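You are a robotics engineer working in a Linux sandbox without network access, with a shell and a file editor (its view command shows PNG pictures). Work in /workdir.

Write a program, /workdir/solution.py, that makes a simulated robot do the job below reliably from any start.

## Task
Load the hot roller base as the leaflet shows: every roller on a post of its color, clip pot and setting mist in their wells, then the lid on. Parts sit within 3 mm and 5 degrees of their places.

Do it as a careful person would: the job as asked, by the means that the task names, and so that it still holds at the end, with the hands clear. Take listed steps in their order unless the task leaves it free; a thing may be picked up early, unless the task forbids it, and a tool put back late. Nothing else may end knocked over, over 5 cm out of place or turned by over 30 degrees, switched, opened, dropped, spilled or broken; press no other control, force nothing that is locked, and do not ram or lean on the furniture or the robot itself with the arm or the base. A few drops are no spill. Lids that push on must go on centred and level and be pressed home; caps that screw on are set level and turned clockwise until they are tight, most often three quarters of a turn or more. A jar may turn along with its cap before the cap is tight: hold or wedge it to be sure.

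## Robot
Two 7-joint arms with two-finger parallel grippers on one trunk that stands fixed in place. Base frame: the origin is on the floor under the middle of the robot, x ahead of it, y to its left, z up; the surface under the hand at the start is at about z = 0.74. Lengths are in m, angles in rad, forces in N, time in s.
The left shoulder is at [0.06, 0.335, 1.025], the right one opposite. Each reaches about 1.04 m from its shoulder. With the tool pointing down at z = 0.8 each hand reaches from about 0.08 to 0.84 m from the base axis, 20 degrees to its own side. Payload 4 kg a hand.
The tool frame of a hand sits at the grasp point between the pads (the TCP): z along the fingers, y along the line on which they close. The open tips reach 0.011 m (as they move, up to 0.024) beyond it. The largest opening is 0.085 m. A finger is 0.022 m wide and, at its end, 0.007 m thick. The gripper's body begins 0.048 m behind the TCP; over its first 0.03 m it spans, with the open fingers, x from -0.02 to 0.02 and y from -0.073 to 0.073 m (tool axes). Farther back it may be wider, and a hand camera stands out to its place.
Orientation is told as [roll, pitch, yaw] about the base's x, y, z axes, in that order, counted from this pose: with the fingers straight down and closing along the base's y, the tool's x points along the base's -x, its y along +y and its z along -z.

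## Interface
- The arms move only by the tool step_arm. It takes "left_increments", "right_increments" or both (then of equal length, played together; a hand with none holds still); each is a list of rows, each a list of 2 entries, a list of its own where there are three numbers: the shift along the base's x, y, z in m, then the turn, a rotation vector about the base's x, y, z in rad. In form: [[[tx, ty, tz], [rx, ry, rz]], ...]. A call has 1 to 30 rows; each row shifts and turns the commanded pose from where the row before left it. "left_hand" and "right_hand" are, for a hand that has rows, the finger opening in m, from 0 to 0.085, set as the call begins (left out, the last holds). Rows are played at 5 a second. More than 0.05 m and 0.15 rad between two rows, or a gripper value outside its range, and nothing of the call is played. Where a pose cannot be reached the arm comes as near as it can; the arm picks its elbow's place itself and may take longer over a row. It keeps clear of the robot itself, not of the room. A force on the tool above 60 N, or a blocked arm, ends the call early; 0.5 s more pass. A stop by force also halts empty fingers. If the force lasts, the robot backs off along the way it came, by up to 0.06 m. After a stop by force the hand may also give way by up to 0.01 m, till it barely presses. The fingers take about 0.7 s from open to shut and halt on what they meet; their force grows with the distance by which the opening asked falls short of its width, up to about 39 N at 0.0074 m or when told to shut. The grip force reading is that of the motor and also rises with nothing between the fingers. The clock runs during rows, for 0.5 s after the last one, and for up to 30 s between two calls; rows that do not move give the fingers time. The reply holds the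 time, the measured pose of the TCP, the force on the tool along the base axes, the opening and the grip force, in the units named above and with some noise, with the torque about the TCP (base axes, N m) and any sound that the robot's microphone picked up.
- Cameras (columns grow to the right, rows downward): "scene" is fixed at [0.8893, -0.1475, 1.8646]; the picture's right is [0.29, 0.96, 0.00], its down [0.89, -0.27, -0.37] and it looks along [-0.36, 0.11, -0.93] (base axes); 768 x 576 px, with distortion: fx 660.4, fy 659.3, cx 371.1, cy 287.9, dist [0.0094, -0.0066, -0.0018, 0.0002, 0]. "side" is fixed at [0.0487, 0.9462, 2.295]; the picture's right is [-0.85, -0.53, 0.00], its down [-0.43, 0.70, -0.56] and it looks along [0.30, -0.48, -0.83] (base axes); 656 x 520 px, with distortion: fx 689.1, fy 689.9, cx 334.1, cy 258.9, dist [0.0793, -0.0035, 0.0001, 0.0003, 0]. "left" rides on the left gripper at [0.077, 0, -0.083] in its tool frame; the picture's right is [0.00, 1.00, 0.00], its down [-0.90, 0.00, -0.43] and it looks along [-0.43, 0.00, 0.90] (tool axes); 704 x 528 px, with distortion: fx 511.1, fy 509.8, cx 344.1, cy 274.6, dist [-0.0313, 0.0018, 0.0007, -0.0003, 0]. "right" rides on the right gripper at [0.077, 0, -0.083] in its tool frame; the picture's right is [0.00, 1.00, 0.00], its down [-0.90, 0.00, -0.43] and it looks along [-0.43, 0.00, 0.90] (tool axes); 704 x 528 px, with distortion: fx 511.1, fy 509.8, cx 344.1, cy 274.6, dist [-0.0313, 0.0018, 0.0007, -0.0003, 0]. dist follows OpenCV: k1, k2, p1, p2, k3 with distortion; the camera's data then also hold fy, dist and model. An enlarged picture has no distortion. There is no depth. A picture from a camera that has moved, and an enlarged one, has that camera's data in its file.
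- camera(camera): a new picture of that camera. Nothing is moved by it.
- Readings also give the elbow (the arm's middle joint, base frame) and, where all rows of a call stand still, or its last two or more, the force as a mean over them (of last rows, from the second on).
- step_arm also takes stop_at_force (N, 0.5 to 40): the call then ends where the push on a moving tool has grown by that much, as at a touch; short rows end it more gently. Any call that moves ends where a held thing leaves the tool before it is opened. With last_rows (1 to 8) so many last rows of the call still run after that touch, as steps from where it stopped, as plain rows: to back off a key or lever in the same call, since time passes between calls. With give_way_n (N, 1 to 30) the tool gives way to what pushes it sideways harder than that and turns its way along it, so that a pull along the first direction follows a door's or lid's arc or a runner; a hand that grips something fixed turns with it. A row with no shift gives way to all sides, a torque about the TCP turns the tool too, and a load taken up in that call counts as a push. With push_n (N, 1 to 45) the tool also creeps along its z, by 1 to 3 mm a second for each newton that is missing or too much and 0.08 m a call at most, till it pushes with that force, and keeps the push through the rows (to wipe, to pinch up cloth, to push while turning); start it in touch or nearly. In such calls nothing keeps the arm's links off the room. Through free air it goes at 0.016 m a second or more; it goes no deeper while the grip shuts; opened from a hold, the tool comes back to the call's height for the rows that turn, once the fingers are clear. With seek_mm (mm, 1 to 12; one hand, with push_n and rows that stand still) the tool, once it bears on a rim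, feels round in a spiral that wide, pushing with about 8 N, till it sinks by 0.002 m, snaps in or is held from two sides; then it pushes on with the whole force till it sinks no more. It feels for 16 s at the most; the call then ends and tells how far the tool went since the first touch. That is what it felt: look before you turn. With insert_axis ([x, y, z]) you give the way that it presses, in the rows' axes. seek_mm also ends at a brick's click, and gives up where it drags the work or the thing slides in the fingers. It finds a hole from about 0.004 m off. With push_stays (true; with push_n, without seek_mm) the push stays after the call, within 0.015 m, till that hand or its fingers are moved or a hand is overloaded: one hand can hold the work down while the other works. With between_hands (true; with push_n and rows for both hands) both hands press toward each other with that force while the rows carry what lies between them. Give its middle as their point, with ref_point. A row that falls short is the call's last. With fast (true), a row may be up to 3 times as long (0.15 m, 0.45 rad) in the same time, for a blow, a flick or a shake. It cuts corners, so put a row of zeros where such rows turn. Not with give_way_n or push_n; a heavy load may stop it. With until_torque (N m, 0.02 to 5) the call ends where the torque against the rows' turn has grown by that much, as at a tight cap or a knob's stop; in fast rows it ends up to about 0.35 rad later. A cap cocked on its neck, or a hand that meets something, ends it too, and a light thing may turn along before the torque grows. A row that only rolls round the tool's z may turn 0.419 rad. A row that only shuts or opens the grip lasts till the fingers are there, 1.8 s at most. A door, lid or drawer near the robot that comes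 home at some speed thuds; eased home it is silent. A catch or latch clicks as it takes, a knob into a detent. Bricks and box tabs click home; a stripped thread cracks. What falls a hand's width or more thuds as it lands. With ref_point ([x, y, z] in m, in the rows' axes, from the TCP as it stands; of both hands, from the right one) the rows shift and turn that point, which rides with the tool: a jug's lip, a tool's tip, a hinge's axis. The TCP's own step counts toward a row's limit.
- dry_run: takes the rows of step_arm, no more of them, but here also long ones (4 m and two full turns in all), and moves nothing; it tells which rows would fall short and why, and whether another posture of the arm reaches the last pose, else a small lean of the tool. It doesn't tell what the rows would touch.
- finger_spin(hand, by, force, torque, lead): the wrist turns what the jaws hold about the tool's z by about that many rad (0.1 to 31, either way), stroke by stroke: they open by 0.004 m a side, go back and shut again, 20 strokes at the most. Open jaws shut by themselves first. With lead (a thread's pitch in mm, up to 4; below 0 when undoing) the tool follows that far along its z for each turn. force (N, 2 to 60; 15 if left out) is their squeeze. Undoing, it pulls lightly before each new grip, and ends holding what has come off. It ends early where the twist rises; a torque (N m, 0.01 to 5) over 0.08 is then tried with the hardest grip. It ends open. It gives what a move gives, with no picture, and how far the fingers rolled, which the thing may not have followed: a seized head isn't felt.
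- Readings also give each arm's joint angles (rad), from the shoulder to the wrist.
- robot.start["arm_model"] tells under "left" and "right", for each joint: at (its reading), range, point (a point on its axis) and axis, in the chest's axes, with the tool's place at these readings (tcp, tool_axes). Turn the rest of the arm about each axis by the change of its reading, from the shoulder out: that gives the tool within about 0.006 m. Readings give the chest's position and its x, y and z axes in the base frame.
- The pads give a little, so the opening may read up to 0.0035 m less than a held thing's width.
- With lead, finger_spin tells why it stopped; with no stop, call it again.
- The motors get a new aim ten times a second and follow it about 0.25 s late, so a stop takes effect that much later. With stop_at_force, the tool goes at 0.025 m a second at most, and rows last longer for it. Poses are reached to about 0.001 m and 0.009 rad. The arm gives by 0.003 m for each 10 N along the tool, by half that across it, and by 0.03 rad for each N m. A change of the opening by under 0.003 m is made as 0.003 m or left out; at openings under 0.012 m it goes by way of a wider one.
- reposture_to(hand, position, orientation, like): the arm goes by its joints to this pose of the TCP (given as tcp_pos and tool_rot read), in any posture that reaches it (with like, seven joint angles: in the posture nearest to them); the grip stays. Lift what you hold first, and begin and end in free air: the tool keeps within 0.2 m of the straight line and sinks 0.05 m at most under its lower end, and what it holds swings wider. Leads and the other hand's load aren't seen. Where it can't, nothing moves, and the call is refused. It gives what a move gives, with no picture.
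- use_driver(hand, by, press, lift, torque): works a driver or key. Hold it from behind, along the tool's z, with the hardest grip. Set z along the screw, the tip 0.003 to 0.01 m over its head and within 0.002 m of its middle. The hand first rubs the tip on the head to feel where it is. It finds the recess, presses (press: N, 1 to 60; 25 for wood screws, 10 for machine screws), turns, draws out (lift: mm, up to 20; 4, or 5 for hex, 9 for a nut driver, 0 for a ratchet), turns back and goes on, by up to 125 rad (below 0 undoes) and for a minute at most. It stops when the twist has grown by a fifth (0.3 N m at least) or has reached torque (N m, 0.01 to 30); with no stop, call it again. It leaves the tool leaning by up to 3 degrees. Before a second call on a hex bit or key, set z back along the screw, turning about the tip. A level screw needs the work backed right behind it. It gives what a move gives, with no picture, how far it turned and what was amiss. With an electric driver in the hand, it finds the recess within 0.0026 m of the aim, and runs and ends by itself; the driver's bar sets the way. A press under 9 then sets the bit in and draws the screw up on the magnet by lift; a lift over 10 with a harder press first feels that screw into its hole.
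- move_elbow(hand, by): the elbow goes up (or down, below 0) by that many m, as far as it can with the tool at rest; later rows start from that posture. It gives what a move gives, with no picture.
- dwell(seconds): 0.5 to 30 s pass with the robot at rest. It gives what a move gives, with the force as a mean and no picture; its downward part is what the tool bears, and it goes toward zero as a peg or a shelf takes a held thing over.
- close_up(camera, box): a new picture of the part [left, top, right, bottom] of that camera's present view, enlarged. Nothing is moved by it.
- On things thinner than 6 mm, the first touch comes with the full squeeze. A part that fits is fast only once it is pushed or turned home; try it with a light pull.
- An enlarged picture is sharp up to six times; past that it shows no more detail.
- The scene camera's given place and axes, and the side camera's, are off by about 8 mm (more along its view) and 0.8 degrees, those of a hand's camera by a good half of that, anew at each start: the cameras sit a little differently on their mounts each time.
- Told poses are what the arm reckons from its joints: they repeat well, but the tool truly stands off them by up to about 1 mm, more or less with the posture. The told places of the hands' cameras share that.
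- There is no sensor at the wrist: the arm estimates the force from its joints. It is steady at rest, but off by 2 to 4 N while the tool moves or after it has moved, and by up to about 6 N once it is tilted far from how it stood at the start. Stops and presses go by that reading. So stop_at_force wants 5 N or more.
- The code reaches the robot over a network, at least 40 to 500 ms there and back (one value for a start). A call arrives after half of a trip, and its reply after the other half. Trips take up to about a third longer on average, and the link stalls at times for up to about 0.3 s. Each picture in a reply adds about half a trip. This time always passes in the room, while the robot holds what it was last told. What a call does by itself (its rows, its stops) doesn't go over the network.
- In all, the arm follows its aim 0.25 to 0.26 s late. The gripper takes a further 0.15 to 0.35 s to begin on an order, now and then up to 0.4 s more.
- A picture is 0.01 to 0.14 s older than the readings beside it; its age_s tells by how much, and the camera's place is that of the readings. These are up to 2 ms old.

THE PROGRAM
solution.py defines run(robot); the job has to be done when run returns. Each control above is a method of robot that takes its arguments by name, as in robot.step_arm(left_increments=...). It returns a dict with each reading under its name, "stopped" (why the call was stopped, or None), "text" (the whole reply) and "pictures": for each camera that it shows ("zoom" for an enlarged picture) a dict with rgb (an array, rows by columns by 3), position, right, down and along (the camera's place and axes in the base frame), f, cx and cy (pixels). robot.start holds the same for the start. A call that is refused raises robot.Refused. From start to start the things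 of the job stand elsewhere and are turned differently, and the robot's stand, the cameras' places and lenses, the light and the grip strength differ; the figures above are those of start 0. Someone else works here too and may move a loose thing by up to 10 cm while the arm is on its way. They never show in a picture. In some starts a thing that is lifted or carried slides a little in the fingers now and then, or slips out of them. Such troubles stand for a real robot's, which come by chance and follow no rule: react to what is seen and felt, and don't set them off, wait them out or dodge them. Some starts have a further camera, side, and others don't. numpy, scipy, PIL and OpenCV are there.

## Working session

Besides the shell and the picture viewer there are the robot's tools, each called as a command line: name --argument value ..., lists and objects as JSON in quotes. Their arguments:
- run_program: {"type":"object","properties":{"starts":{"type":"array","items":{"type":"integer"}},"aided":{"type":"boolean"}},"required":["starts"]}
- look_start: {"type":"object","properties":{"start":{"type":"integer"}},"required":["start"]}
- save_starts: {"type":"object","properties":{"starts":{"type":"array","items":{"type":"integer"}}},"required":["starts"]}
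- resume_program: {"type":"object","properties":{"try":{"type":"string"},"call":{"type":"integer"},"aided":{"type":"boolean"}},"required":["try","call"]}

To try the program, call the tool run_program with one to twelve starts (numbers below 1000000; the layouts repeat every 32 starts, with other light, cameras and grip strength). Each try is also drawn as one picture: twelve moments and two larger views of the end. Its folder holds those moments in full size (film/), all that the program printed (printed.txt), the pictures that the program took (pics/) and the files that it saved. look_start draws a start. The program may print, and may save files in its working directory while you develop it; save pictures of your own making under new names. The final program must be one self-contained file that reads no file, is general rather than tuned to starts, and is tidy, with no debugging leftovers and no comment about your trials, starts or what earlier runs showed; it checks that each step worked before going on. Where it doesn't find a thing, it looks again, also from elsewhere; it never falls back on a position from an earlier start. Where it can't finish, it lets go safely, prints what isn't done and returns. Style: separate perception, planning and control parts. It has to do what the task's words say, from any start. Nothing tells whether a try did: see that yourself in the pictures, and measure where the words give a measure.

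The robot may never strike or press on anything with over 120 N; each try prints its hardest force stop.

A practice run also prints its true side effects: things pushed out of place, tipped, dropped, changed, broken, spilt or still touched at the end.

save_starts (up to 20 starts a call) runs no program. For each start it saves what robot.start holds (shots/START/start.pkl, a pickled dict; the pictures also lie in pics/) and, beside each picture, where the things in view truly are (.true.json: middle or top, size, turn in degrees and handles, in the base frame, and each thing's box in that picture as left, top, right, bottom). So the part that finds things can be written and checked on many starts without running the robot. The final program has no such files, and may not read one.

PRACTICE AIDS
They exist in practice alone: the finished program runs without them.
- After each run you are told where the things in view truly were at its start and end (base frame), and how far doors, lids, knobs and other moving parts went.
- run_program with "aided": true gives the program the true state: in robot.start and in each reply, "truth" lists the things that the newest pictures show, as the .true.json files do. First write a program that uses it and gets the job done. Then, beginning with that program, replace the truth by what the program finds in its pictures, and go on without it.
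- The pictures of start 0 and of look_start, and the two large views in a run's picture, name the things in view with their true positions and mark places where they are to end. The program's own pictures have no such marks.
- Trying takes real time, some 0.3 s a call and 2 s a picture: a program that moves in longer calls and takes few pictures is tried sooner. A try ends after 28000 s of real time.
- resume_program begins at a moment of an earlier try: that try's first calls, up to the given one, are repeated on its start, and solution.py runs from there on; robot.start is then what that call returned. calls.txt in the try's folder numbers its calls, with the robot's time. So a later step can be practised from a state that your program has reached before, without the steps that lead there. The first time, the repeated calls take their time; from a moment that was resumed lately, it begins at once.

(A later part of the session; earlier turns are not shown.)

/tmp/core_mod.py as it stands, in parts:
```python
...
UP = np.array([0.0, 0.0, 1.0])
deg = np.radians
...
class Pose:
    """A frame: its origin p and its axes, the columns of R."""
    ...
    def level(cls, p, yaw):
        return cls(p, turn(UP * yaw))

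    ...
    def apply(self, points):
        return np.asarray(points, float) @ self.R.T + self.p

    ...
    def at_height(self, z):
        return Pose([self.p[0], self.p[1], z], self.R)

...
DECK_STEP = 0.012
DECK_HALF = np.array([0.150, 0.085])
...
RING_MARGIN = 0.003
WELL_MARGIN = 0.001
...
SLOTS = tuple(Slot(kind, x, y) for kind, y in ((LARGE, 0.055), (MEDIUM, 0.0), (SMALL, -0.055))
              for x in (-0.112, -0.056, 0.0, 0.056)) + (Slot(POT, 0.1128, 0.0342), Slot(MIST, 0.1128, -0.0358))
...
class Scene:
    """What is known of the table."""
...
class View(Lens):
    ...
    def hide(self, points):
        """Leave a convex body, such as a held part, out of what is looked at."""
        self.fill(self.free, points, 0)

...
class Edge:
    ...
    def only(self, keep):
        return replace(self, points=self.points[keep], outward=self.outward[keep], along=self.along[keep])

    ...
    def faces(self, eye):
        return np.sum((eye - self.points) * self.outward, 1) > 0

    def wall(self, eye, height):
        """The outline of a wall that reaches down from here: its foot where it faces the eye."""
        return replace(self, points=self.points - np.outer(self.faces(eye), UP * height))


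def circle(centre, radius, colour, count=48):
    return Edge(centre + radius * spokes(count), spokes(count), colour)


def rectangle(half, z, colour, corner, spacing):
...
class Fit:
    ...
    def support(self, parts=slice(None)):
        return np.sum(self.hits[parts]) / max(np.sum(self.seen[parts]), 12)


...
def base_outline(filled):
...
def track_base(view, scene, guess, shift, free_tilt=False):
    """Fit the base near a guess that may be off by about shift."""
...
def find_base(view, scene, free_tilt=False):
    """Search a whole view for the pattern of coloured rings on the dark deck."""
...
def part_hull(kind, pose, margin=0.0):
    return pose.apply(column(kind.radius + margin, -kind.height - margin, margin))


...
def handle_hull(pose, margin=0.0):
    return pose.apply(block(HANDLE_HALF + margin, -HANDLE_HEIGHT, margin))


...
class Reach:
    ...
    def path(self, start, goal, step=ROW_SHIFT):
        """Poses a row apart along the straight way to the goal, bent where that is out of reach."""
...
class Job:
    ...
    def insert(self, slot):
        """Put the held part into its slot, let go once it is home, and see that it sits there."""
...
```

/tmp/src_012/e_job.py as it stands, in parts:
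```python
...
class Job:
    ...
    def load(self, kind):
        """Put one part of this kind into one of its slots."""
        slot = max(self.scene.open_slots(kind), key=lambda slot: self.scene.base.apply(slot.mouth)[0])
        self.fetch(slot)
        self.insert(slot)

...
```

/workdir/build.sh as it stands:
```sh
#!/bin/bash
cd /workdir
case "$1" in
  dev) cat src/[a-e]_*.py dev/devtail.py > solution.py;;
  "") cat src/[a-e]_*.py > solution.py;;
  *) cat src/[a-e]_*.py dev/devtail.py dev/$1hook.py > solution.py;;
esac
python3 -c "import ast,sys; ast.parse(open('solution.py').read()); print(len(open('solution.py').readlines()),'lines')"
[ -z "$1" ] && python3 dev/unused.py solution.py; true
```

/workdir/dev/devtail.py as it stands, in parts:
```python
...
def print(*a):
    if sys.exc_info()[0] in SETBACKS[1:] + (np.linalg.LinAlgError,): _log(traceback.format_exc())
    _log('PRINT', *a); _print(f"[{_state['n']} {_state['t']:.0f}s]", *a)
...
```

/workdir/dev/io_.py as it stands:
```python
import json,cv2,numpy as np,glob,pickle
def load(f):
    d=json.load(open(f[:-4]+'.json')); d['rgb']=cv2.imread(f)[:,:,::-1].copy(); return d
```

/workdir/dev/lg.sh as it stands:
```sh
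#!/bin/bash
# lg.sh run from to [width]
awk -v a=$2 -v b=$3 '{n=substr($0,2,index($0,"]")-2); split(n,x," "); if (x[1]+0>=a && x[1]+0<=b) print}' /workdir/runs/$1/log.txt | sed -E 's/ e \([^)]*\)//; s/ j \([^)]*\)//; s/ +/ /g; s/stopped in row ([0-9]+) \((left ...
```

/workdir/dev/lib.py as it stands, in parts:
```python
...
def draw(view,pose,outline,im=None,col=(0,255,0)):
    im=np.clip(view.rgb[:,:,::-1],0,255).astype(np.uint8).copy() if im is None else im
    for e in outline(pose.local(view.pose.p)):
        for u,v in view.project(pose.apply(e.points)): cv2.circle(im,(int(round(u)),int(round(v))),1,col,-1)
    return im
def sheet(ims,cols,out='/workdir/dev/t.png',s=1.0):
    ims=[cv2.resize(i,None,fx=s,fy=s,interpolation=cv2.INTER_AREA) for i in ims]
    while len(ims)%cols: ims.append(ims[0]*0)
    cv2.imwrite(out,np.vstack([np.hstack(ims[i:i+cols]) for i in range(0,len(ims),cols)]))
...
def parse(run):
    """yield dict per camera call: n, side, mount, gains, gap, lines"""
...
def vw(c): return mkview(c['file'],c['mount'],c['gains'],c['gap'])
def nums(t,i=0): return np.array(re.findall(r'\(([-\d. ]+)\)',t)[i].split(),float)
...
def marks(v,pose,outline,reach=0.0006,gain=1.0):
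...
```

```bash
cd /workdir; ./build.sh >/dev/null; grep -E "solve_mount" runs/031_start223/log.txt runs/031_start230/log.txt; dev/lg.sh 031_start223 312 425 175
```

```text
runs/031_start223/log.txt:[ 22   61.6]    solve_mount n 5 (-1.3 2.9 -10.5 3.4 -2.7 1.4) base (577.6 66.7 786.2) 130.16 err 0.18
runs/031_start223/log.txt:[ 39   98.3]    solve_mount n 5 (1.9 0.3 -3.3 -2.7 -2.9 -0.2) base (577.6 67.0 785.8) 129.41 err 0.34
runs/031_start230/log.txt:[ 22   54.5]    solve_mount n 5 (-3.3 2.4 3.2 2.7 4.2 -3.6) base (689.5 -56.3 786.4) 75.79 err 0.29
runs/031_start230/log.txt:[ 48  111.3]    solve_mount n 5 (-5.7 2.6 -1.9 -3.4 -0.7 0.8) base (688.9 -56.6 786.2) 76.16 err 0.22
[312 559.7] camera left
[312 559.7] TRUTH small hot roller [0.535, 0.144, 0.903] yaw -84.0 tilt 0
[312 559.7] follow_base True (577.0 66.9 785.8) 129.44
[312 559.7] track_held_top small roller (534.3 145.0 932.4) yaw 1.78 ax (-0.0 -0.2) hits 64/64 first 48/48 d (0.3 0.0 -0.3)
[312 559.7] has_slid False
[313 562.0] l 3 (585.7 143.9 927.1) f (-0.9 -2.4 0.0) gap 0.0248 
[314 563.5] l 3 (584.1 143.8 898.6) f (-0.6 -0.2 0.4) gap 0.0248 
[315 564.9] l 2 (585.2 143.7 898.0) f (0.0 -1.5 -0.1) gap 0.0248 
[316 566.3] l 2 (584.2 143.0 899.5) f (0.5 -1.9 -1.0) gap 0.0248 
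[317 569.6] l 12 F (584.1 144.9 841.7) f (-1.9 -1.1 5.7) gap 0.0248 
[318 569.6] camera left
[318 569.6] TRUTH small hot roller [0.584, 0.145, 0.817] yaw -83.0 tilt 0
[318 569.6] track_held_top small roller (583.5 146.2 846.8) yaw 2.34 ax (0.1 0.1) hits 63/64 first 48/48 d (0.3 -0.0 -0.5)
[319 569.6] camera left
[319 569.6] base_has_moved False (576.9 67.7 785.8) yaw 129.42 ax (-0.0 0.0) hits 66/68 first 50/50
[320 572.2] l 2 (584.0 144.9 841.8) f (-1.0 -1.1 1.7) gap 0.0248 
[321 574.3] l 4 (584.0 144.9 841.8) f (-1.1 -1.1 1.3) gap 0.0333 
[322 576.0] l 4 (584.4 145.1 909.2) f (-0.3 0.3 0.5) gap 0.0333 
[323 576.0] camera left
[323 576.0] slot_is_filled 11 True
[323 576.0] choose slot 12 left clip pot (731.7 518.9 789.8) angles (15 25 0) clear 7.5
[324 580.1] l 12 (732.3 518.4 899.8) f (0.5 -2.8 -0.4) gap 0.0633 
[325 581.8] l 4 (733.5 517.4 848.7) f (1.0 -0.2 -0.4) gap 0.0633 
[326 581.8] camera left
[326 581.8] note_things shown 1 known 00011
[327 584.1] l 3 (730.7 519.2 821.9) f (0.4 0.0 -1.4) gap 0.0633 
[328 584.1] camera left
[329 587.3] l 8 F (731.3 517.9 785.4) f (-0.8 -1.4 1.3) gap 0.0629 
[330 587.3] camera left
[330 587.3] track_held_top clip pot (731.2 519.8 791.1) yaw 0.05 ax (0.0 -0.1) hits 50/50 first 50/50 d (1.1 -0.2 -0.9)
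[331 590.4] l 5 (731.3 517.9 785.8) f (-0.5 -1.3 1.1) gap 0.0496 
[332 592.7] l 7 (731.5 518.2 912.3) f (1.0 -2.5 -0.9) gap 0.0496 
[333 592.7] camera left
[333 592.7] TRUTH clip pot [0.732, 0.519, 0.895] yaw 24.0 tilt 0
[333 592.7] track_held_top clip pot (731.7 519.6 917.6) yaw 0.02 ax (-0.0 -0.1) hits 30/32 first 30/32 d (-0.2 0.5 0.1)
[333 592.7] track_held clip pot (731.7 519.6 917.6) yaw 0.02 ax (-0.0 -0.1) hits 30/32 first 30/32 d (-0.2 0.5 0.1)
[334 597.0] l 13 (433.2 153.1 912.1) f (1.5 -0.6 -2.7) gap 0.0496 
[335 597.0] camera left
[335 597.0] TRUTH clip pot [0.434, 0.153, 0.894] yaw -18.0 tilt 0
[335 597.0] follow_base True (574.1 69.0 785.8) 129.38
[335 597.0] track_held_top clip pot (434.1 154.3 917.3) yaw -41.79 ax (-0.0 0.1) hits 28/31 first 28/31 d (0.0 -0.1 -0.1)
[335 597.0] has_slid False
[336 599.1] l 3 (475.7 133.3 912.4) f (0.6 -1.6 -1.2) gap 0.0496 
[337 601.1] l 5 (475.1 133.6 836.2) f (1.8 -2.4 0.8) gap 0.0496 
[338 602.4] l 2 (475.6 133.0 835.9) f (1.0 -1.7 0.9) gap 0.0496 
[339 603.7] l 2 (475.3 134.0 835.9) f (1.8 -1.6 0.9) gap 0.0496 
[340 605.5] l 5 F (476.1 133.6 826.8) f (1.0 -1.9 0.2) gap 0.0496 STOP4
[341 605.5] camera left
[341 605.5] TRUTH clip pot [0.476, 0.133, 0.809] yaw -18.0 tilt 4
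[341 605.5] track_held_top clip pot (477.4 133.5 833.5) yaw -41.30 ax (-0.0 -0.0) hits 32/33 first 32/33 d (1.8 -0.1 -0.5)
[342 608.1] l 4 F (480.1 131.8 820.4) f (-0.5 -0.9 0.8) gap 0.0496 STOP4
[343 608.1] camera left
[343 608.1] TRUTH clip pot [0.481, 0.132, 0.804] yaw -17.0 tilt 19
[343 608.1] track_held_top clip pot (486.4 129.7 827.6) yaw -41.30 ax (-1.3 0.1) hits 39/42 first 39/42 d (5.2 0.1 1.7)
[344 610.6] l 4 (479.9 132.4 911.8) f (-1.1 -2.7 0.4) gap 0.0496 
[345 612.3] l 4 (444.0 37.8 910.9) f (0.8 -1.3 -1.1) gap 0.0496 
[346 612.3] camera left
[346 612.3] TRUTH clip pot [0.445, 0.037, 0.894] yaw -17.0 tilt 19
[346 612.3] track_held_top clip pot (450.0 35.5 917.9) yaw -41.28 ax (-1.3 0.0) hits 40/42 first 40/42 d (0.1 -0.0 -0.2)
[346 612.3] track_held clip pot (450.0 35.5 917.9) yaw -41.28 ax (-1.3 0.0) hits 40/42 first 40/42 d (0.1 -0.0 -0.2)
[347 615.6] l 6 (443.8 181.0 911.0) f (-0.7 -0.6 1.2) gap 0.0496 
[348 615.6] camera left
[348 615.6] TRUTH clip pot [0.444, 0.18, 0.894] yaw -47.0 tilt 20
[348 615.6] follow_base True (573.6 69.6 785.8) 129.47
[348 615.6] track_held_top clip pot (448.1 175.7 918.2) yaw -71.20 ax (0.1 -0.1) hits 39/42 first 39/42 d (-0.1 -0.0 0.1)
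[348 615.6] has_slid False
[349 617.9] l 3 (471.8 140.6 910.5) f (-1.7 -0.4 0.1) gap 0.0496 
[350 619.9] l 5 (470.3 140.5 833.0) f (-0.5 0.6 -0.3) gap 0.0496 
[351 621.2] l 2 (471.7 140.0 834.3) f (-1.0 0.7 -0.8) gap 0.0496 
[352 622.5] l 2 (471.5 140.1 832.7) f (-0.7 0.9 -1.0) gap 0.0496 
[353 624.4] l 5 F (471.0 139.8 822.8) f (-0.8 0.0 0.7) gap 0.0492 STOP5
[354 624.4] camera left
[354 624.4] TRUTH clip pot [0.472, 0.139, 0.807] yaw -47.0 tilt 22
[354 624.4] track_held_top clip pot (475.6 134.5 829.6) yaw -71.14 ax (-0.3 -0.1) hits 38/41 first 38/41 d (0.0 -0.2 0.6)
[355 626.8] l 3 F (472.3 139.2 821.1) f (-1.2 -2.2 2.1) gap 0.0492 STOP3
[356 626.8] camera left
[356 626.8] TRUTH clip pot [0.473, 0.138, 0.806] yaw -47.0 tilt 25
[356 626.8] track_held_top clip pot (476.9 133.2 827.0) yaw -71.13 ax (0.0 0.2) hits 40/43 first 40/43 d (0.3 0.1 1.0)
[357 629.3] l 4 (470.6 140.3 912.1) f (-0.4 -1.2 -1.6) gap 0.0492 
[358 631.6] l 7 (519.1 -54.2 911.4) f (0.4 -1.2 -1.4) gap 0.0492 
[359 631.6] camera left
[359 631.6] TRUTH clip pot [0.52, -0.055, 0.896] yaw -47.0 tilt 25
[359 631.6] track_held_top clip pot (523.8 -60.2 917.7) yaw -71.16 ax (0.0 0.1) hits 41/43 first 41/43 d (0.0 -0.0 -0.1)
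[359 631.6] track_held clip pot (523.8 -60.2 917.7) yaw -71.16 ax (0.0 0.1) hits 41/43 first 41/43 d (0.0 -0.0 -0.1)
[360 634.9] l 8 (471.4 192.8 911.4) f (0.3 -0.9 -0.5) gap 0.0492 
[361 634.9] camera left
[361 634.9] TRUTH clip pot [0.471, 0.191, 0.896] yaw -77.0 tilt 25
[361 634.9] follow_base True (576.3 66.1 785.8) 129.37
[361 634.9] track_held_top clip pot (472.2 184.4 917.1) yaw -101.17 ax (0.1 0.1) hits 38/43 first 38/43 d (-0.1 -0.1 0.3)
[361 634.9] has_slid False
[362 637.1] l 3 (475.4 139.6 912.4) f (0.1 -2.0 -0.8) gap 0.0492 
[363 639.0] l 5 (475.5 140.0 834.3) f (-0.6 -0.4 0.4) gap 0.0492 
[364 640.3] l 2 (476.9 139.0 834.6) f (-0.3 -1.2 -0.4) gap 0.0492 
[365 641.6] l 2 (475.1 139.4 835.3) f (-0.2 -0.7 0.1) gap 0.0492 
[366 643.5] l 5 F (475.9 139.3 825.1) f (0.5 -1.6 2.4) gap 0.0492 STOP5
[367 643.5] camera left
[367 643.5] TRUTH clip pot [0.476, 0.138, 0.809] yaw -77.0 tilt 25
[367 643.5] track_held_top clip pot (476.6 131.7 833.5) yaw -101.21 ax (-0.2 -0.1) hits 40/42 first 40/42 d (1.0 0.1 -2.3)
[368 645.9] l 4 F (476.1 139.2 823.6) f (-0.3 -2.6 2.6) gap 0.0492 STOP4
[369 645.9] camera left
[369 645.9] TRUTH clip pot [0.476, 0.138, 0.809] yaw -76.0 tilt 28
[369 645.9] track_held_top clip pot (477.3 130.5 829.6) yaw -101.04 ax (-0.4 0.0) hits 31/43 first 31/43 d (-0.3 -0.3 2.7)
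[370 648.3] l 4 (474.9 140.1 912.7) f (-1.7 0.0 -0.4) gap 0.0492 
[371 650.0] l 4 (445.6 35.5 912.1) f (0.4 -0.1 -0.1) gap 0.0492 
[372 650.0] camera left
[372 650.0] TRUTH clip pot [0.445, 0.034, 0.897] yaw -76.0 tilt 28
[372 650.0] track_held_top clip pot (446.1 27.0 916.9) yaw -100.98 ax (-0.6 -0.0) hits 38/43 first 38/43 d (-0.2 0.2 0.6)
[372 650.0] track_held clip pot (446.1 27.0 916.9) yaw -100.98 ax (-0.6 -0.0) hits 38/43 first 38/43 d (-0.2 0.2 0.6)
[373 653.7] l 10 (423.4 151.4 913.0) f (-1.5 -3.1 -1.0) gap 0.0492 
[374 653.7] camera left
[374 653.7] TRUTH clip pot [0.425, 0.151, 0.898] yaw -11.0 tilt 28
[374 653.7] follow_base True (573.6 68.9 785.8) 129.31
[374 653.7] track_held_top clip pot (431.9 149.3 918.5) yaw -36.05 ax (-0.4 -0.1) hits 42/43 first 42/43 d (0.2 -0.0 -0.4)
[374 653.7] has_slid False
[375 656.0] l 3 (469.2 138.0 912.2) f (-1.3 -0.2 -1.4) gap 0.0492 
[376 657.9] l 5 (467.9 137.9 835.8) f (-0.2 -0.6 0.2) gap 0.0492 
[377 659.2] l 2 (469.6 137.4 836.0) f (-1.5 -0.5 -0.1) gap 0.0492 
[378 660.6] l 2 (469.0 137.3 835.5) f (-0.8 -0.2 -1.3) gap 0.0492 
[379 662.5] l 5 F (469.7 137.1 824.7) f (0.9 -0.6 0.7) gap 0.0492 STOP5
[380 662.5] camera left
[380 662.5] TRUTH clip pot [0.471, 0.136, 0.81] yaw -11.0 tilt 28
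[380 662.5] track_held_top clip pot (477.9 135.0 830.3) yaw -35.84 ax (-0.4 -0.1) hits 41/43 first 41/43 d (0.3 -0.0 -0.5)
[381 665.1] l 3 F (473.2 135.9 822.0) f (0.0 0.8 0.1) gap 0.0492 STOP3
[382 665.1] camera left
[382 665.1] TRUTH clip pot [0.474, 0.135, 0.808] yaw -11.0 tilt 29
[382 665.1] track_held_top clip pot (481.7 133.4 827.9) yaw -35.91 ax (-0.8 -0.2) hits 40/43 first 40/43 d (0.2 0.1 0.1)
[383 667.5] l 4 (472.8 135.5 913.4) f (-0.4 -1.3 -0.5) gap 0.0492 
[384 669.7] l 6 (519.4 -54.2 911.4) f (-0.3 1.3 -0.1) gap 0.0492 
[385 669.7] camera left
[385 669.7] TRUTH clip pot [0.521, -0.055, 0.898] yaw -11.0 tilt 29
[385 669.7] track_held_top clip pot (528.1 -56.2 917.2) yaw -35.87 ax (-0.9 -0.3) hits 42/43 first 42/43 d (0.0 0.0 -0.0)
[385 669.7] track_held clip pot (528.1 -56.2 917.2) yaw -35.87 ax (-0.9 -0.3) hits 42/43 first 42/43 d (0.0 0.0 -0.0)
[385 669.7] PRINT the clip pot: it does not go in; trying again
[386 675.0] l 17 (723.0 516.4 913.2) f (-0.8 -0.3 -2.5) gap 0.0492 
[387 677.1] l 6 (722.7 516.3 805.2) f (1.2 -0.9 0.6) gap 0.0492 
[388 679.3] l 6 F (723.6 516.2 789.9) f (1.1 -1.2 0.7) gap 0.0492 STOP6
[389 680.6] l 2 (722.6 515.8 790.7) f (0.4 -0.9 -0.2) gap 0.0492 
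[390 682.8] l 4 (722.7 515.8 790.8) f (0.3 -1.1 0.4) gap 0.0588 
[391 684.5] l 4 (722.3 515.5 899.9) f (1.8 -1.0 -0.2) gap 0.0588 
[392 686.2] l 4 (723.1 515.1 999.4) f (-1.1 -0.4 1.1) gap 0.0588 
[393 690.6] reposture_to left (535.4 -5.0 1021.1) 
[394 692.1] l 2 (534.6 -5.8 1019.8) f (-0.4 -0.1 0.5) gap 0.0851 
[395 692.1] camera left
[395 692.1] TRUTH clip pot [0.704, 0.508, 0.768] yaw 16.0 tilt 0
[396 697.6] reposture_to left (620.9 44.5 1073.0) 
[397 699.0] l 2 (622.1 44.5 1071.4) f (-0.5 -1.7 -0.1) gap 0.0851 
[398 699.0] camera left
[399 704.6] reposture_to left (611.7 143.2 1019.9) 
[400 705.9] l 2 (612.7 143.5 1021.6) f (1.0 -1.5 1.0) gap 0.0851 
[401 705.9] camera left
[401 705.9] follow_base True (577.6 67.4 785.8) 129.42
[401 705.9] follow_base True (577.8 66.6 785.8) 129.47
[401 705.9] follow_base True (577.9 66.8 785.8) 129.48
[401 705.9] choose slot 12 left clip pot (731.2 519.8 791.1) angles (45 25 0) clear 10.7
[402 713.6] reposture_to left (731.2 518.6 999.5) 
[403 716.1] l 4 (731.5 520.5 899.0) f (-0.8 -3.7 -1.4) gap 0.0633 
[404 717.8] l 3 (732.1 519.4 851.3) f (-0.4 -1.3 -0.3) gap 0.0633 
[405 717.8] camera left
[405 717.8] note_things shown 1 known 00011
[405 717.8] choose slot 12 left clip pot (703.0 509.0 789.8) angles (15 25 0) clear 10.7
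[406 720.4] l 3 (731.9 519.0 899.4) f (-0.1 -2.3 0.0) gap 0.0633 
[407 722.6] l 6 (704.2 508.3 900.1) f (0.2 -2.0 1.4) gap 0.0633 
[408 724.4] l 4 (703.1 507.7 849.1) f (1.1 0.0 -1.5) gap 0.0633 
[409 724.4] camera left
[409 724.4] note_things shown 1 known 00011
[410 726.6] l 3 (703.6 508.9 821.4) f (-0.6 -1.0 -2.0) gap 0.0633 
[411 726.6] camera left
[412 729.8] l 8 F (703.4 507.8 784.9) f (0.4 -0.8 -1.0) gap 0.0633 
[413 729.8] camera left
[413 729.8] track_held_top clip pot (703.7 509.2 791.1) yaw 0.05 ax (0.0 -0.1) hits 51/52 first 51/52 d (1.0 -0.1 -1.0)
[414 732.7] l 5 (703.3 508.0 785.2) f (0.5 -0.7 -0.8) gap 0.05 
[415 735.1] l 7 (703.6 508.0 911.5) f (0.5 -1.4 -0.7) gap 0.05 
[416 735.1] camera left
[416 735.1] TRUTH clip pot [0.704, 0.508, 0.894] yaw 16.0 tilt 0
[416 735.1] track_held_top clip pot (703.8 509.3 917.2) yaw 0.06 ax (-0.0 -0.1) hits 30/32 first 30/32 d (-0.3 -0.3 0.2)
[416 735.1] track_held clip pot (703.8 509.3 917.2) yaw 0.06 ax (-0.0 -0.1) hits 30/32 first 30/32 d (-0.3 -0.3 0.2)
[417 739.0] l 12 (451.4 172.8 913.1) f (0.1 -0.8 1.4) gap 0.05 
[418 739.0] camera left
[418 739.0] TRUTH clip pot [0.452, 0.173, 0.895] yaw -54.0 tilt 0
[418 739.0] follow_base True (576.5 66.4 785.8) 129.49
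[418 739.0] track_held_top clip pot (452.5 173.6 919.5) yaw -70.41 ax (0.0 -0.2) hits 30/32 first 30/32 d (0.4 -0.3 -1.0)
[418 739.0] has_slid False
[419 741.4] l 3 (477.6 131.3 912.0) f (-0.8 -0.5 -0.4) gap 0.05 
[420 743.3] l 5 (477.7 131.0 836.1) f (0.3 0.5 -2.3) gap 0.05 
[421 744.6] l 2 (477.5 131.9 835.0) f (-0.3 0.5 -2.5) gap 0.05 
[422 746.0] l 2 (478.3 131.1 834.6) f (-0.3 1.0 -1.8) gap 0.05 
[423 747.9] l 5 F (478.0 131.4 815.1) f (0.8 -0.5 4.1) gap 0.05 
[424 747.9] camera left
[424 747.9] TRUTH clip pot [0.478, 0.131, 0.798] yaw -54.0 tilt 0
[424 747.9] base_has_moved False (577.2 66.2 785.8) yaw 129.38 ax (-0.0 0.0) hits 12/23 first 12/12
[425 749.9] l 2 (478.0 131.3 815.1) f (1.2 -0.6 0.6) gap 0.05 
```

```bash
cd /workdir; ls runs/*/log.txt | wc -l; ls runs/*/log.txt | sed 's#runs/##; s#/log.txt##' | tr '\n' ' '; echo; cat > dev/n1.py <<'EOF'
# collect sighting views (follow_base) with what was filled, for offline tests of the base fit
import sys; sys.path.insert(0,'/workdir/dev')
from lib import *
out=[]
for f in sorted(glob.glob('/workdir/runs/*/log.txt')):
    run=f.split('/')[-2]
    try: P=parse(run)
    except Exception as e: print(run,'parse',e); continue
    filled=set(); base={}; slot=None; items=[]; prev=None
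    for n,c in P.items():
        for t in c['lines']:
            if t.startswith('solve_mount'):
                b=nums(t,1)/1000; yaw=float(re.search(r'\) ([-\d.]+) err',t)[1]); base[c['side']]=(b,yaw); prev=(b,yaw)
            if t.startswith('slot_is_filled'):
                _,i,r=t.split()[:3]
                if r=='False': filled.discard(int(i))
                else: filled.add(int(i))
            if t.startswith('choose slot'): slot=int(t.split()[2])
            if t.startswith('follow_base'):
                held=[x for x in c['lines'] if x.startswith('track_held_top')]
                est=(nums(t)/1000,float(t.split()[-1]))
                if held and c['side'] in base and t.split()[1]=='True':
                    h=held[0]
                    items.append(dict(run=run,n=n,file=c['file'],mount=c['mount'],gains=c['gains'],gap=c['gap'],filled=sorted(filled),slot=slot,
                        cal=base[c['side']],prev=prev,est=est,top=nums(h)/1000))
                prev=est
    out+=items
pickle.dump(out,open('/tmp/sight.pkl','wb'))
print(len(out),len({i['run'] for i in out}), sum(i['slot']>=12 for i in out))
EOF
python3 dev/n1.py
```

```text
81
007_start0 007_start13 007_start14 007_start8 008_start0 009_start0 010_start1 010_start13 010_start14 010_start2 010_start4 010_start8 011_start1 011_start13 011_start4 011_start5 012_start0 012_start10 012_start11 012_start12 012_start14 012_start15 012_start2 012_start3 012_start6 012_start7 012_start8 012_start9 013_start32 013_start33 013_start35 013_start38 013_start41 013_start43 015_start32 015_start35 015_start41 015_start43 016_start32 017_start66 017_start68 017_start69 017_start71 017_start72 017_start74 017_start76 017_start77 017_start78 017_start79 018_start101 018_start102 018_start103 018_start105 018_start106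 018_start107 018_start111 018_start96 018_start97 018_start99 020_start111 020_start130 020_start131 020_start140 020_start142 020_start143 020_start161 020_start99 022_start16 022_start18 022_start20 023_start18 024_start20 024_start48 024_start49 024_start51 026_start26 026_start28 026_start58 026_start60 031_start223 031_start230 
1006 66 175
```

```bash
cd /workdir; cat > dev/n2.py <<'EOF'
import sys; sys.path.insert(0,'/workdir/dev')
from lib import *
S=pickle.load(open('/tmp/sight.pkl','rb'))
rows=[]
for i in S:
    cal=Pose.level(i['cal'][0],deg(i['cal'][1])); est=Pose.level(i['est'][0],deg(i['est'][1]))
    m=SLOTS[i['slot']].mouth
    e=(est.apply(m)-cal.apply(m))@cal.R*1000
    if np.linalg.norm(e[:2])<8: rows.append((i['slot'],np.linalg.norm(e[:2]),e[0],e[1],i['run'],i['n'],len(i['filled'])))
for s in range(14):
    r=np.array([x[1] for x in rows if x[0]==s]); print(s,len(r),np.percentile(r,[50,90,100]).round(1))
for x in sorted(rows,key=lambda x:-x[1])[:30]: print(x[0],'%.1f (%.1f %.1f)'%x[1:4],*x[4:])
EOF
python3 dev/n2.py
```

```text
0 65 [0.6 1.2 1.8]
1 68 [0.4 0.9 1.2]
2 71 [0.3 0.7 1.3]
3 64 [0.5 0.9 1.2]
4 101 [0.5 1.  1.7]
5 62 [0.4 0.8 1.2]
6 61 [0.3 0.5 1.4]
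7 95 [0.4 0.8 1.6]
8 60 [0.6 1.4 2.1]
9 61 [0.4 0.9 1.7]
10 61 [0.5 1.  1.9]
11 62 [0.6 1.1 1.6]
12 79 [0.7 1.5 4.8]
13 96 [0.5 1.4 2.9]
12 4.8 (4.5 1.6) 031_start223 348 12
12 4.4 (4.1 1.7) 031_start223 374 12
12 4.0 (3.8 1.4) 031_start223 335 12
12 3.0 (3.0 -0.3) 031_start230 358 12
13 2.9 (2.9 -0.4) 031_start230 378 13
13 2.8 (2.8 -0.4) 031_start230 390 13
13 2.3 (2.3 -0.3) 012_start6 331 13
13 2.2 (-0.5 -2.1) 011_start1 355 13
13 2.1 (-0.8 -2.0) 017_start66 343 13
8 2.1 (-1.6 1.4) 017_start66 234 8
10 1.9 (-1.2 -1.5) 015_start41 706 12
8 1.9 (-1.3 1.4) 013_start41 580 12
12 1.8 (1.8 0.1) 012_start6 308 12
12 1.8 (1.7 -0.6) 018_start99 330 12
0 1.8 (0.3 1.8) 017_start66 54 0
4 1.7 (-0.5 1.7) 013_start41 403 10
13 1.7 (-0.4 -1.7) 015_start41 963 14
0 1.7 (0.4 1.7) 013_start41 219 7
8 1.7 (0.5 -1.6) 011_start13 223 8
9 1.7 (-1.2 -1.2) 015_start41 683 12
4 1.7 (-0.6 1.6) 017_start66 143 4
9 1.7 (-0.4 -1.6) 026_start26 424 9
10 1.6 (-1.1 -1.2) 015_start41 710 12
12 1.6 (0.6 -1.5) 017_start66 322 12
11 1.6 (-0.9 -1.4) 015_start41 733 13
8 1.6 (-1.3 -0.9) 015_start41 661 12
0 1.6 (-0.6 -1.5) 026_start26 220 0
8 1.6 (-0.3 -1.6) 026_start26 401 8
11 1.6 (-1.1 -1.1) 017_start66 301 11
13 1.6 (0.3 -1.5) 013_start38 961 14
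```

```bash
cd /workdir; cat > dev/n3.py <<'EOF'
import sys; sys.path.insert(0,'/workdir/dev')
from lib import *
S={(i['run'],i['n']):i for i in pickle.load(open('/tmp/sight.pkl','rb'))}
ims=[]
for key in [('031_start223',335),('031_start223',348),('031_start230',358),('031_start230',378)]:
    i=S[key]; v=vw(i); cal=Pose.level(i['cal'][0],deg(i['cal'][1]))
    im=marks(v,cal,base_outline(set()),gain=1.6)
    est=Pose.level(i['est'][0],deg(i['est'][1]))
    draw(v,est,base_outline({SLOTS[k] for k in range(12)}),im,(255,255,0))
    ims.append(im)
sheet(ims,2)
EOF
python3 dev/n3.py
```

```text
(no output)
```

View /workdir/dev/t.png

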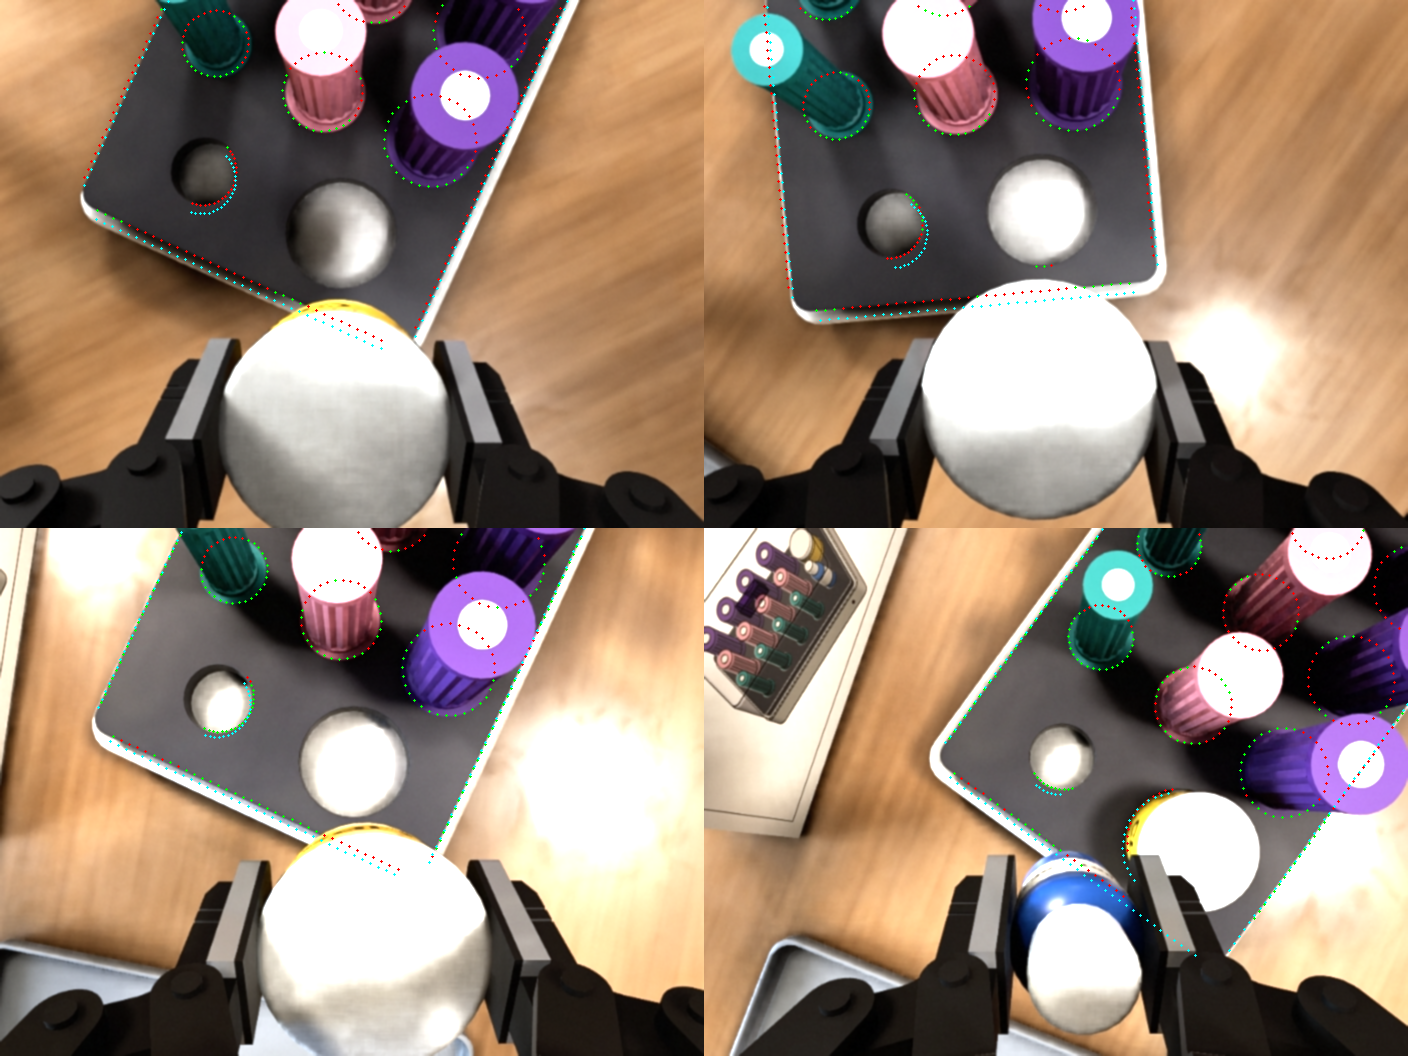

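```bash
cd /workdir; cat > dev/n4.py <<'EOF'
import sys; sys.path.insert(0,'/workdir/dev')
from lib import *
import core_mod as cm
S=pickle.load(open('/tmp/sight.pkl','rb'))
old=cm.base_outline
def rings(filled):
    deck = rectangle(DECK_HALF, 0.0, "dark", 0.012, 0.004)
    def outline(eye):
        edges = [deck.wall(eye, DECK_STEP)]
        for slot in SLOTS:
            if slot.kind.post:
                edges.append(circle(slot.mouth, slot.kind.radius + RING_MARGIN, slot.kind.colour, 32))
            elif slot not in filled:
                rim = circle(slot.mouth, slot.kind.radius + WELL_MARGIN, "white")
                edges.append(rim.only(rim.faces(eye)))
        return edges
    return outline
V={'old':old,'rings':rings}
res=[]
for i in S:
    if i['slot']<8 and i['n']%3: continue
    cal=Pose.level(i['cal'][0],deg(i['cal'][1])); est=Pose.level(i['est'][0],deg(i['est'][1])); prev=Pose.level(i['prev'][0],deg(i['prev'][1]))
    m=SLOTS[i['slot']].mouth
    if np.linalg.norm((est.apply(m)-cal.apply(m))[:2])>0.008: continue
    v=vw(i); kind=SLOTS[i['slot']].kind
    v.hide(part_hull(kind,Pose(i['top']),0.001))
    sc=Scene(prev,filled={SLOTS[k] for k in i['filled']})
    r=dict(run=i['run'],n=i['n'],slot=i['slot'])
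    for name,f in V.items():
        cm.base_outline=f
        fit=track_base(v,sc,prev.at_height(cal.p[2]),0.003)
        r[name]=(np.linalg.norm((fit.pose.apply(m)-cal.apply(m))[:2])*1000,fit.support(),fit.hits.sum())
    res.append(r)
pickle.dump(res,open('/tmp/n4.pkl','wb'))
for lo,hi in((0,4),(4,8),(8,12),(12,13),(13,14)):
    for name in V:
        a=np.array([r[name] for r in res if lo<=r['slot']<hi]); print(lo,name,len(a),'err',np.percentile(a[:,0],[50,90,99,100]).round(1),'sup',np.percentile(a[:,1],[0,1,10,50]).round(2),'hits',np.percentile(a[:,2],[0,10,50]))
for r in sorted(res,key=lambda r:-max(r['old'][0],r['rings'][0]))[:14]: print(r['run'],r['n'],r['slot'],*('%s %.1f %.2f %d'%(k,*r[k]) for k in V))
print()
for r in sorted(res,key=lambda r:r['rings'][1])[:8]: print(r['run'],r['n'],r['slot'],*('%s %.1f %.2f %d'%(k,*r[k]) for k in V))
EOF
time python3 dev/n4.py
```

```text
0 old 94 err [0.5 0.9 1.8 1.9] sup [0.95 0.95 0.97 0.99] hits [140.  188.3 271. ]
0 rings 94 err [0.5 0.9 1.8 1.8] sup [0.94 0.94 0.96 0.99] hits [140. 189. 293.]
4 old 102 err [0.4 0.8 1.5 1.6] sup [0.67 0.69 0.85 0.98] hits [105.  148.1 217.5]
4 rings 102 err [0.4 0.8 1.4 1.6] sup [0.78 0.8  0.87 0.92] hits [184.  210.1 287. ]
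8 old 244 err [0.5 1.2 1.8 2.2] sup [0.64 0.82 0.92 0.98] hits [ 57.  101.6 146.5]
8 rings 244 err [0.5 1.2 1.8 2.2] sup [0.7  0.75 0.83 0.91] hits [129. 203. 258.]
12 old 79 err [0.7 1.5 4.5 4.8] sup [0.67 0.7  0.74 0.88] hits [48. 53. 71.]
12 rings 79 err [0.6 1.4 1.8 2.2] sup [0.72 0.75 0.84 0.92] hits [ 90. 115. 150.]
13 old 96 err [0.5 1.3 2.8 2.9] sup [0.86 0.88 0.89 0.97] hits [60.  72.5 95.5]
13 rings 96 err [0.5 1.2 2.1 2.1] sup [0.74 0.74 0.88 0.91] hits [ 91.  105.5 180. ]
031_start223 348 12 old 4.8 0.72 62 rings 1.6 0.72 90
031_start223 374 12 old 4.4 0.79 81 rings 1.7 0.76 130
031_start223 335 12 old 4.0 0.78 84 rings 1.4 0.76 138
031_start230 358 12 old 3.2 0.81 82 rings 0.9 0.90 156
031_start230 378 13 old 2.9 0.88 60 rings 0.5 0.74 127
031_start230 390 13 old 2.8 0.86 60 rings 0.4 0.77 132
012_start6 331 13 old 2.2 0.97 65 rings 0.4 0.74 139
011_start1 355 13 old 2.2 0.94 99 rings 2.1 0.93 191
017_start66 234 8 old 2.2 0.99 105 rings 2.2 0.85 156
018_start99 330 12 old 1.8 0.84 65 rings 2.2 0.79 148
017_start66 343 13 old 2.1 1.00 97 rings 2.1 0.96 180
015_start41 706 10 old 1.9 0.97 156 rings 1.8 0.91 280
013_start41 580 8 old 1.8 0.99 139 rings 1.9 0.94 241
013_start41 219 0 old 1.9 0.99 200 rings 1.8 0.99 234

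026_start60 249 8 old 1.4 0.87 97 rings 1.4 0.70 129
031_start223 348 12 old 4.8 0.72 62 rings 1.6 0.72 90
026_start26 424 9 old 1.7 0.85 128 rings 1.6 0.74 225
012_start6 331 13 old 2.2 0.97 65 rings 0.4 0.74 139
017_start74 252 9 old 0.1 0.75 97 rings 0.2 0.74 210
031_start230 378 13 old 2.9 0.88 60 rings 0.5 0.74 127
026_start60 272 9 old 0.9 0.88 100 rings 0.8 0.75 175
022_start18 339 13 old 1.3 0.90 66 rings 1.2 0.76 143
real	1m14.439s
user	1m12.085s
sys	0m0.444s
```

```bash
cd /workdir; cat > dev/n5.py <<'EOF'
import sys; sys.path.insert(0,'/workdir/dev')
from lib import *
import core_mod as cm
old=cm.base_outline
exec(open('/workdir/dev/n4.py').read().split('old=cm.base_outline')[1].split("V={")[0])
V={'old':old,'rings':rings}
res=[]
part=int(sys.argv[1])
for f in sorted(glob.glob('/workdir/runs/*/log.txt'))[part::2]:
    run=f.split('/')[-2]
    if run<'017': continue
    P=parse(run); filled=set(); base={}; slot=None; prev=None; top=None; lid=False
    for n,c in P.items():
        L=c['lines']; nfollow=sum(t.startswith('follow_base') for t in L)
        for t in L:
            if t.startswith('solve_mount'):
                prev=Pose.level(nums(t,1)/1000,deg(float(re.search(r'\) ([-\d.]+) err',t)[1]))); base[c['side']]=prev
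            if t.startswith('slot_is_filled'):
                _,i,r=t.split()[:3]
                (filled.discard if r=='False' else filled.add)(int(i))
            if t.startswith('choose slot'): slot=int(t.split()[2])
            if t.startswith('track_held_top'): top=nums(t)/1000
            if t.startswith('track_lid'): lid=len(filled)==14
            what=None
            if t.startswith('base_has_moved'): what='moved'
            if t.startswith('follow_base') and nfollow==1 and lid and c['gap']<0.02: what='lid'
            if t.startswith('find_base') and filled and 'None' not in t: what='find'
            if what and c['side'] in base:
                v=vw(c); sc=Scene(prev,filled={SLOTS[k] for k in filled}); r=dict(run=run,n=n,what=what,log=t.split()[1],nf=len(filled))
                if what=='moved':
                    k=SLOTS[slot].kind; v.hide(part_hull(k,Pose(v.tool.p+UP*k.grip) if not k.post else Pose(top),0.001))
                if what=='lid': v.hide(handle_hull(Pose.level(v.tool.p+UP*0.002,prev.yaw),0.004))
                for name,fn in V.items():
                    cm.base_outline=fn
                    fit=find_base(v,sc) if what=='find' else track_base(v,sc,prev,0.002 if what=='moved' else 0.003)
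                    r[name]=None if fit is None else (fit.support(),fit.hits.sum(),fit.seen.sum(),*((fit.pose.p-base[c['side']].p)[:2]*1000))
                res.append(r)
            if t.startswith('find_base') and 'None' not in t and filled: prev=Pose.level([*nums(t)[:2]/1000,prev.p[2]],deg(float(re.search(r'yaw ([-\d.]+)',t)[1])))
            if t.startswith('follow_base'): prev=Pose.level(nums(t)/1000,deg(float(t.split()[-1])))
pickle.dump(res,open(f'/tmp/n5_{part}.pkl','wb'))
EOF
(python3 dev/n5.py 0 & sleep 2; python3 dev/n5.py 1; wait); cat > dev/n6.py <<'EOF'
import pickle,numpy as np
R=sum((pickle.load(open(f'/tmp/n5_{p}.pkl','rb')) for p in (0,1)),[])
def s(r): return f"{r['run']} {r['n']} {r['log']} nf {r['nf']} "+' | '.join('None' if r[k] is None else '%.2f %d/%d (%.1f %.1f)'%r[k] for k in ('old','rings'))
M=[r for r in R if r['what']=='moved']; print('moved',len(M))
for r in sorted([r for r in M if r['rings'][2]>50],key=lambda r:r['rings'][0])[:12]: print(s(r))
L=[r for r in R if r['what']=='lid']; print('lid',len(L))
for k in ('old','rings'):
    a=np.array([r[k] for r in L]); e=np.hypot(a[:,3],a[:,4]); print(k,np.percentile(a[:,0],[0,5,50]).round(2),np.percentile(e[e<8],[50,90,100]).round(1))
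for r in sorted(L,key=lambda r:r['rings'][0])[:10]: print(s(r))
F=[r for r in R if r['what']=='find']; print('find',len(F))
for r in F: print(s(r))
EOF
python3 dev/n6.py
```

```text
moved 564
018_start97 258 False nf 9 0.86 54/63 (-0.1 -0.5) | 0.72 92/127 (-0.1 -0.6)
017_start74 259 False nf 9 0.90 36/40 (-0.3 0.2) | 0.73 104/143 (-0.3 0.3)
022_start18 323 False nf 12 0.94 30/32 (-0.3 0.3) | 0.73 64/88 (0.8 -0.2)
022_start20 224 False nf 7 0.84 68/81 (0.4 0.1) | 0.73 94/129 (0.4 0.1)
022_start20 201 False nf 6 0.83 52/63 (0.1 0.4) | 0.73 94/128 (0.1 0.3)
026_start28 272 False nf 9 0.91 41/45 (-0.0 -0.4) | 0.74 117/159 (-0.1 -0.3)
018_start97 191 False nf 6 0.90 47/52 (-0.9 0.3) | 0.74 96/130 (-0.9 0.3)
018_start97 169 False nf 5 0.91 61/67 (-0.8 -0.2) | 0.74 93/125 (-0.8 -0.1)
022_start20 178 False nf 5 0.88 63/72 (-0.3 0.2) | 0.75 98/131 (-0.4 0.2)
017_start68 214 False nf 7 0.98 54/55 (-0.4 -0.2) | 0.75 93/124 (-0.4 -0.2)
024_start20 216 False nf 6 0.85 61/72 (0.1 0.3) | 0.75 102/136 (0.1 0.3)
024_start20 238 False nf 7 0.88 71/81 (0.3 0.1) | 0.75 96/128 (0.2 0.1)
lid 120
old [0.83 0.87 0.96] [0.3 0.8 1.5]
rings [0.47 0.62 0.78] [0.3 0.6 1.4]
020_start142 379 True nf 14 0.97 60/62 (-0.5 -0.7) | 0.47 76/163 (-0.0 -0.5)
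017_start69 406 True nf 14 0.98 54/55 (0.3 -0.1) | 0.52 114/221 (0.2 -0.1)
026_start26 558 True nf 14 1.00 50/50 (0.5 0.6) | 0.58 117/202 (0.4 0.5)
020_start142 373 True nf 14 0.94 103/109 (-0.5 -0.6) | 0.58 124/214 (-0.4 -0.6)
020_start161 386 True nf 14 1.00 48/48 (-0.2 0.2) | 0.58 119/204 (-0.0 0.2)
020_start142 374 True nf 14 0.95 104/109 (-0.6 -0.6) | 0.59 126/214 (-0.5 -0.6)
018_start103 462 True nf 14 0.98 51/52 (0.4 -0.2) | 0.62 132/212 (0.2 -0.2)
020_start143 388 True nf 14 1.00 64/64 (-0.3 -0.2) | 0.63 109/172 (-0.2 -0.2)
017_start69 400 True nf 14 0.94 92/98 (0.4 -0.2) | 0.64 170/266 (0.4 -0.2)
017_start69 401 True nf 14 0.93 97/104 (0.4 -0.2) | 0.65 176/271 (0.3 -0.2)
find 0
```

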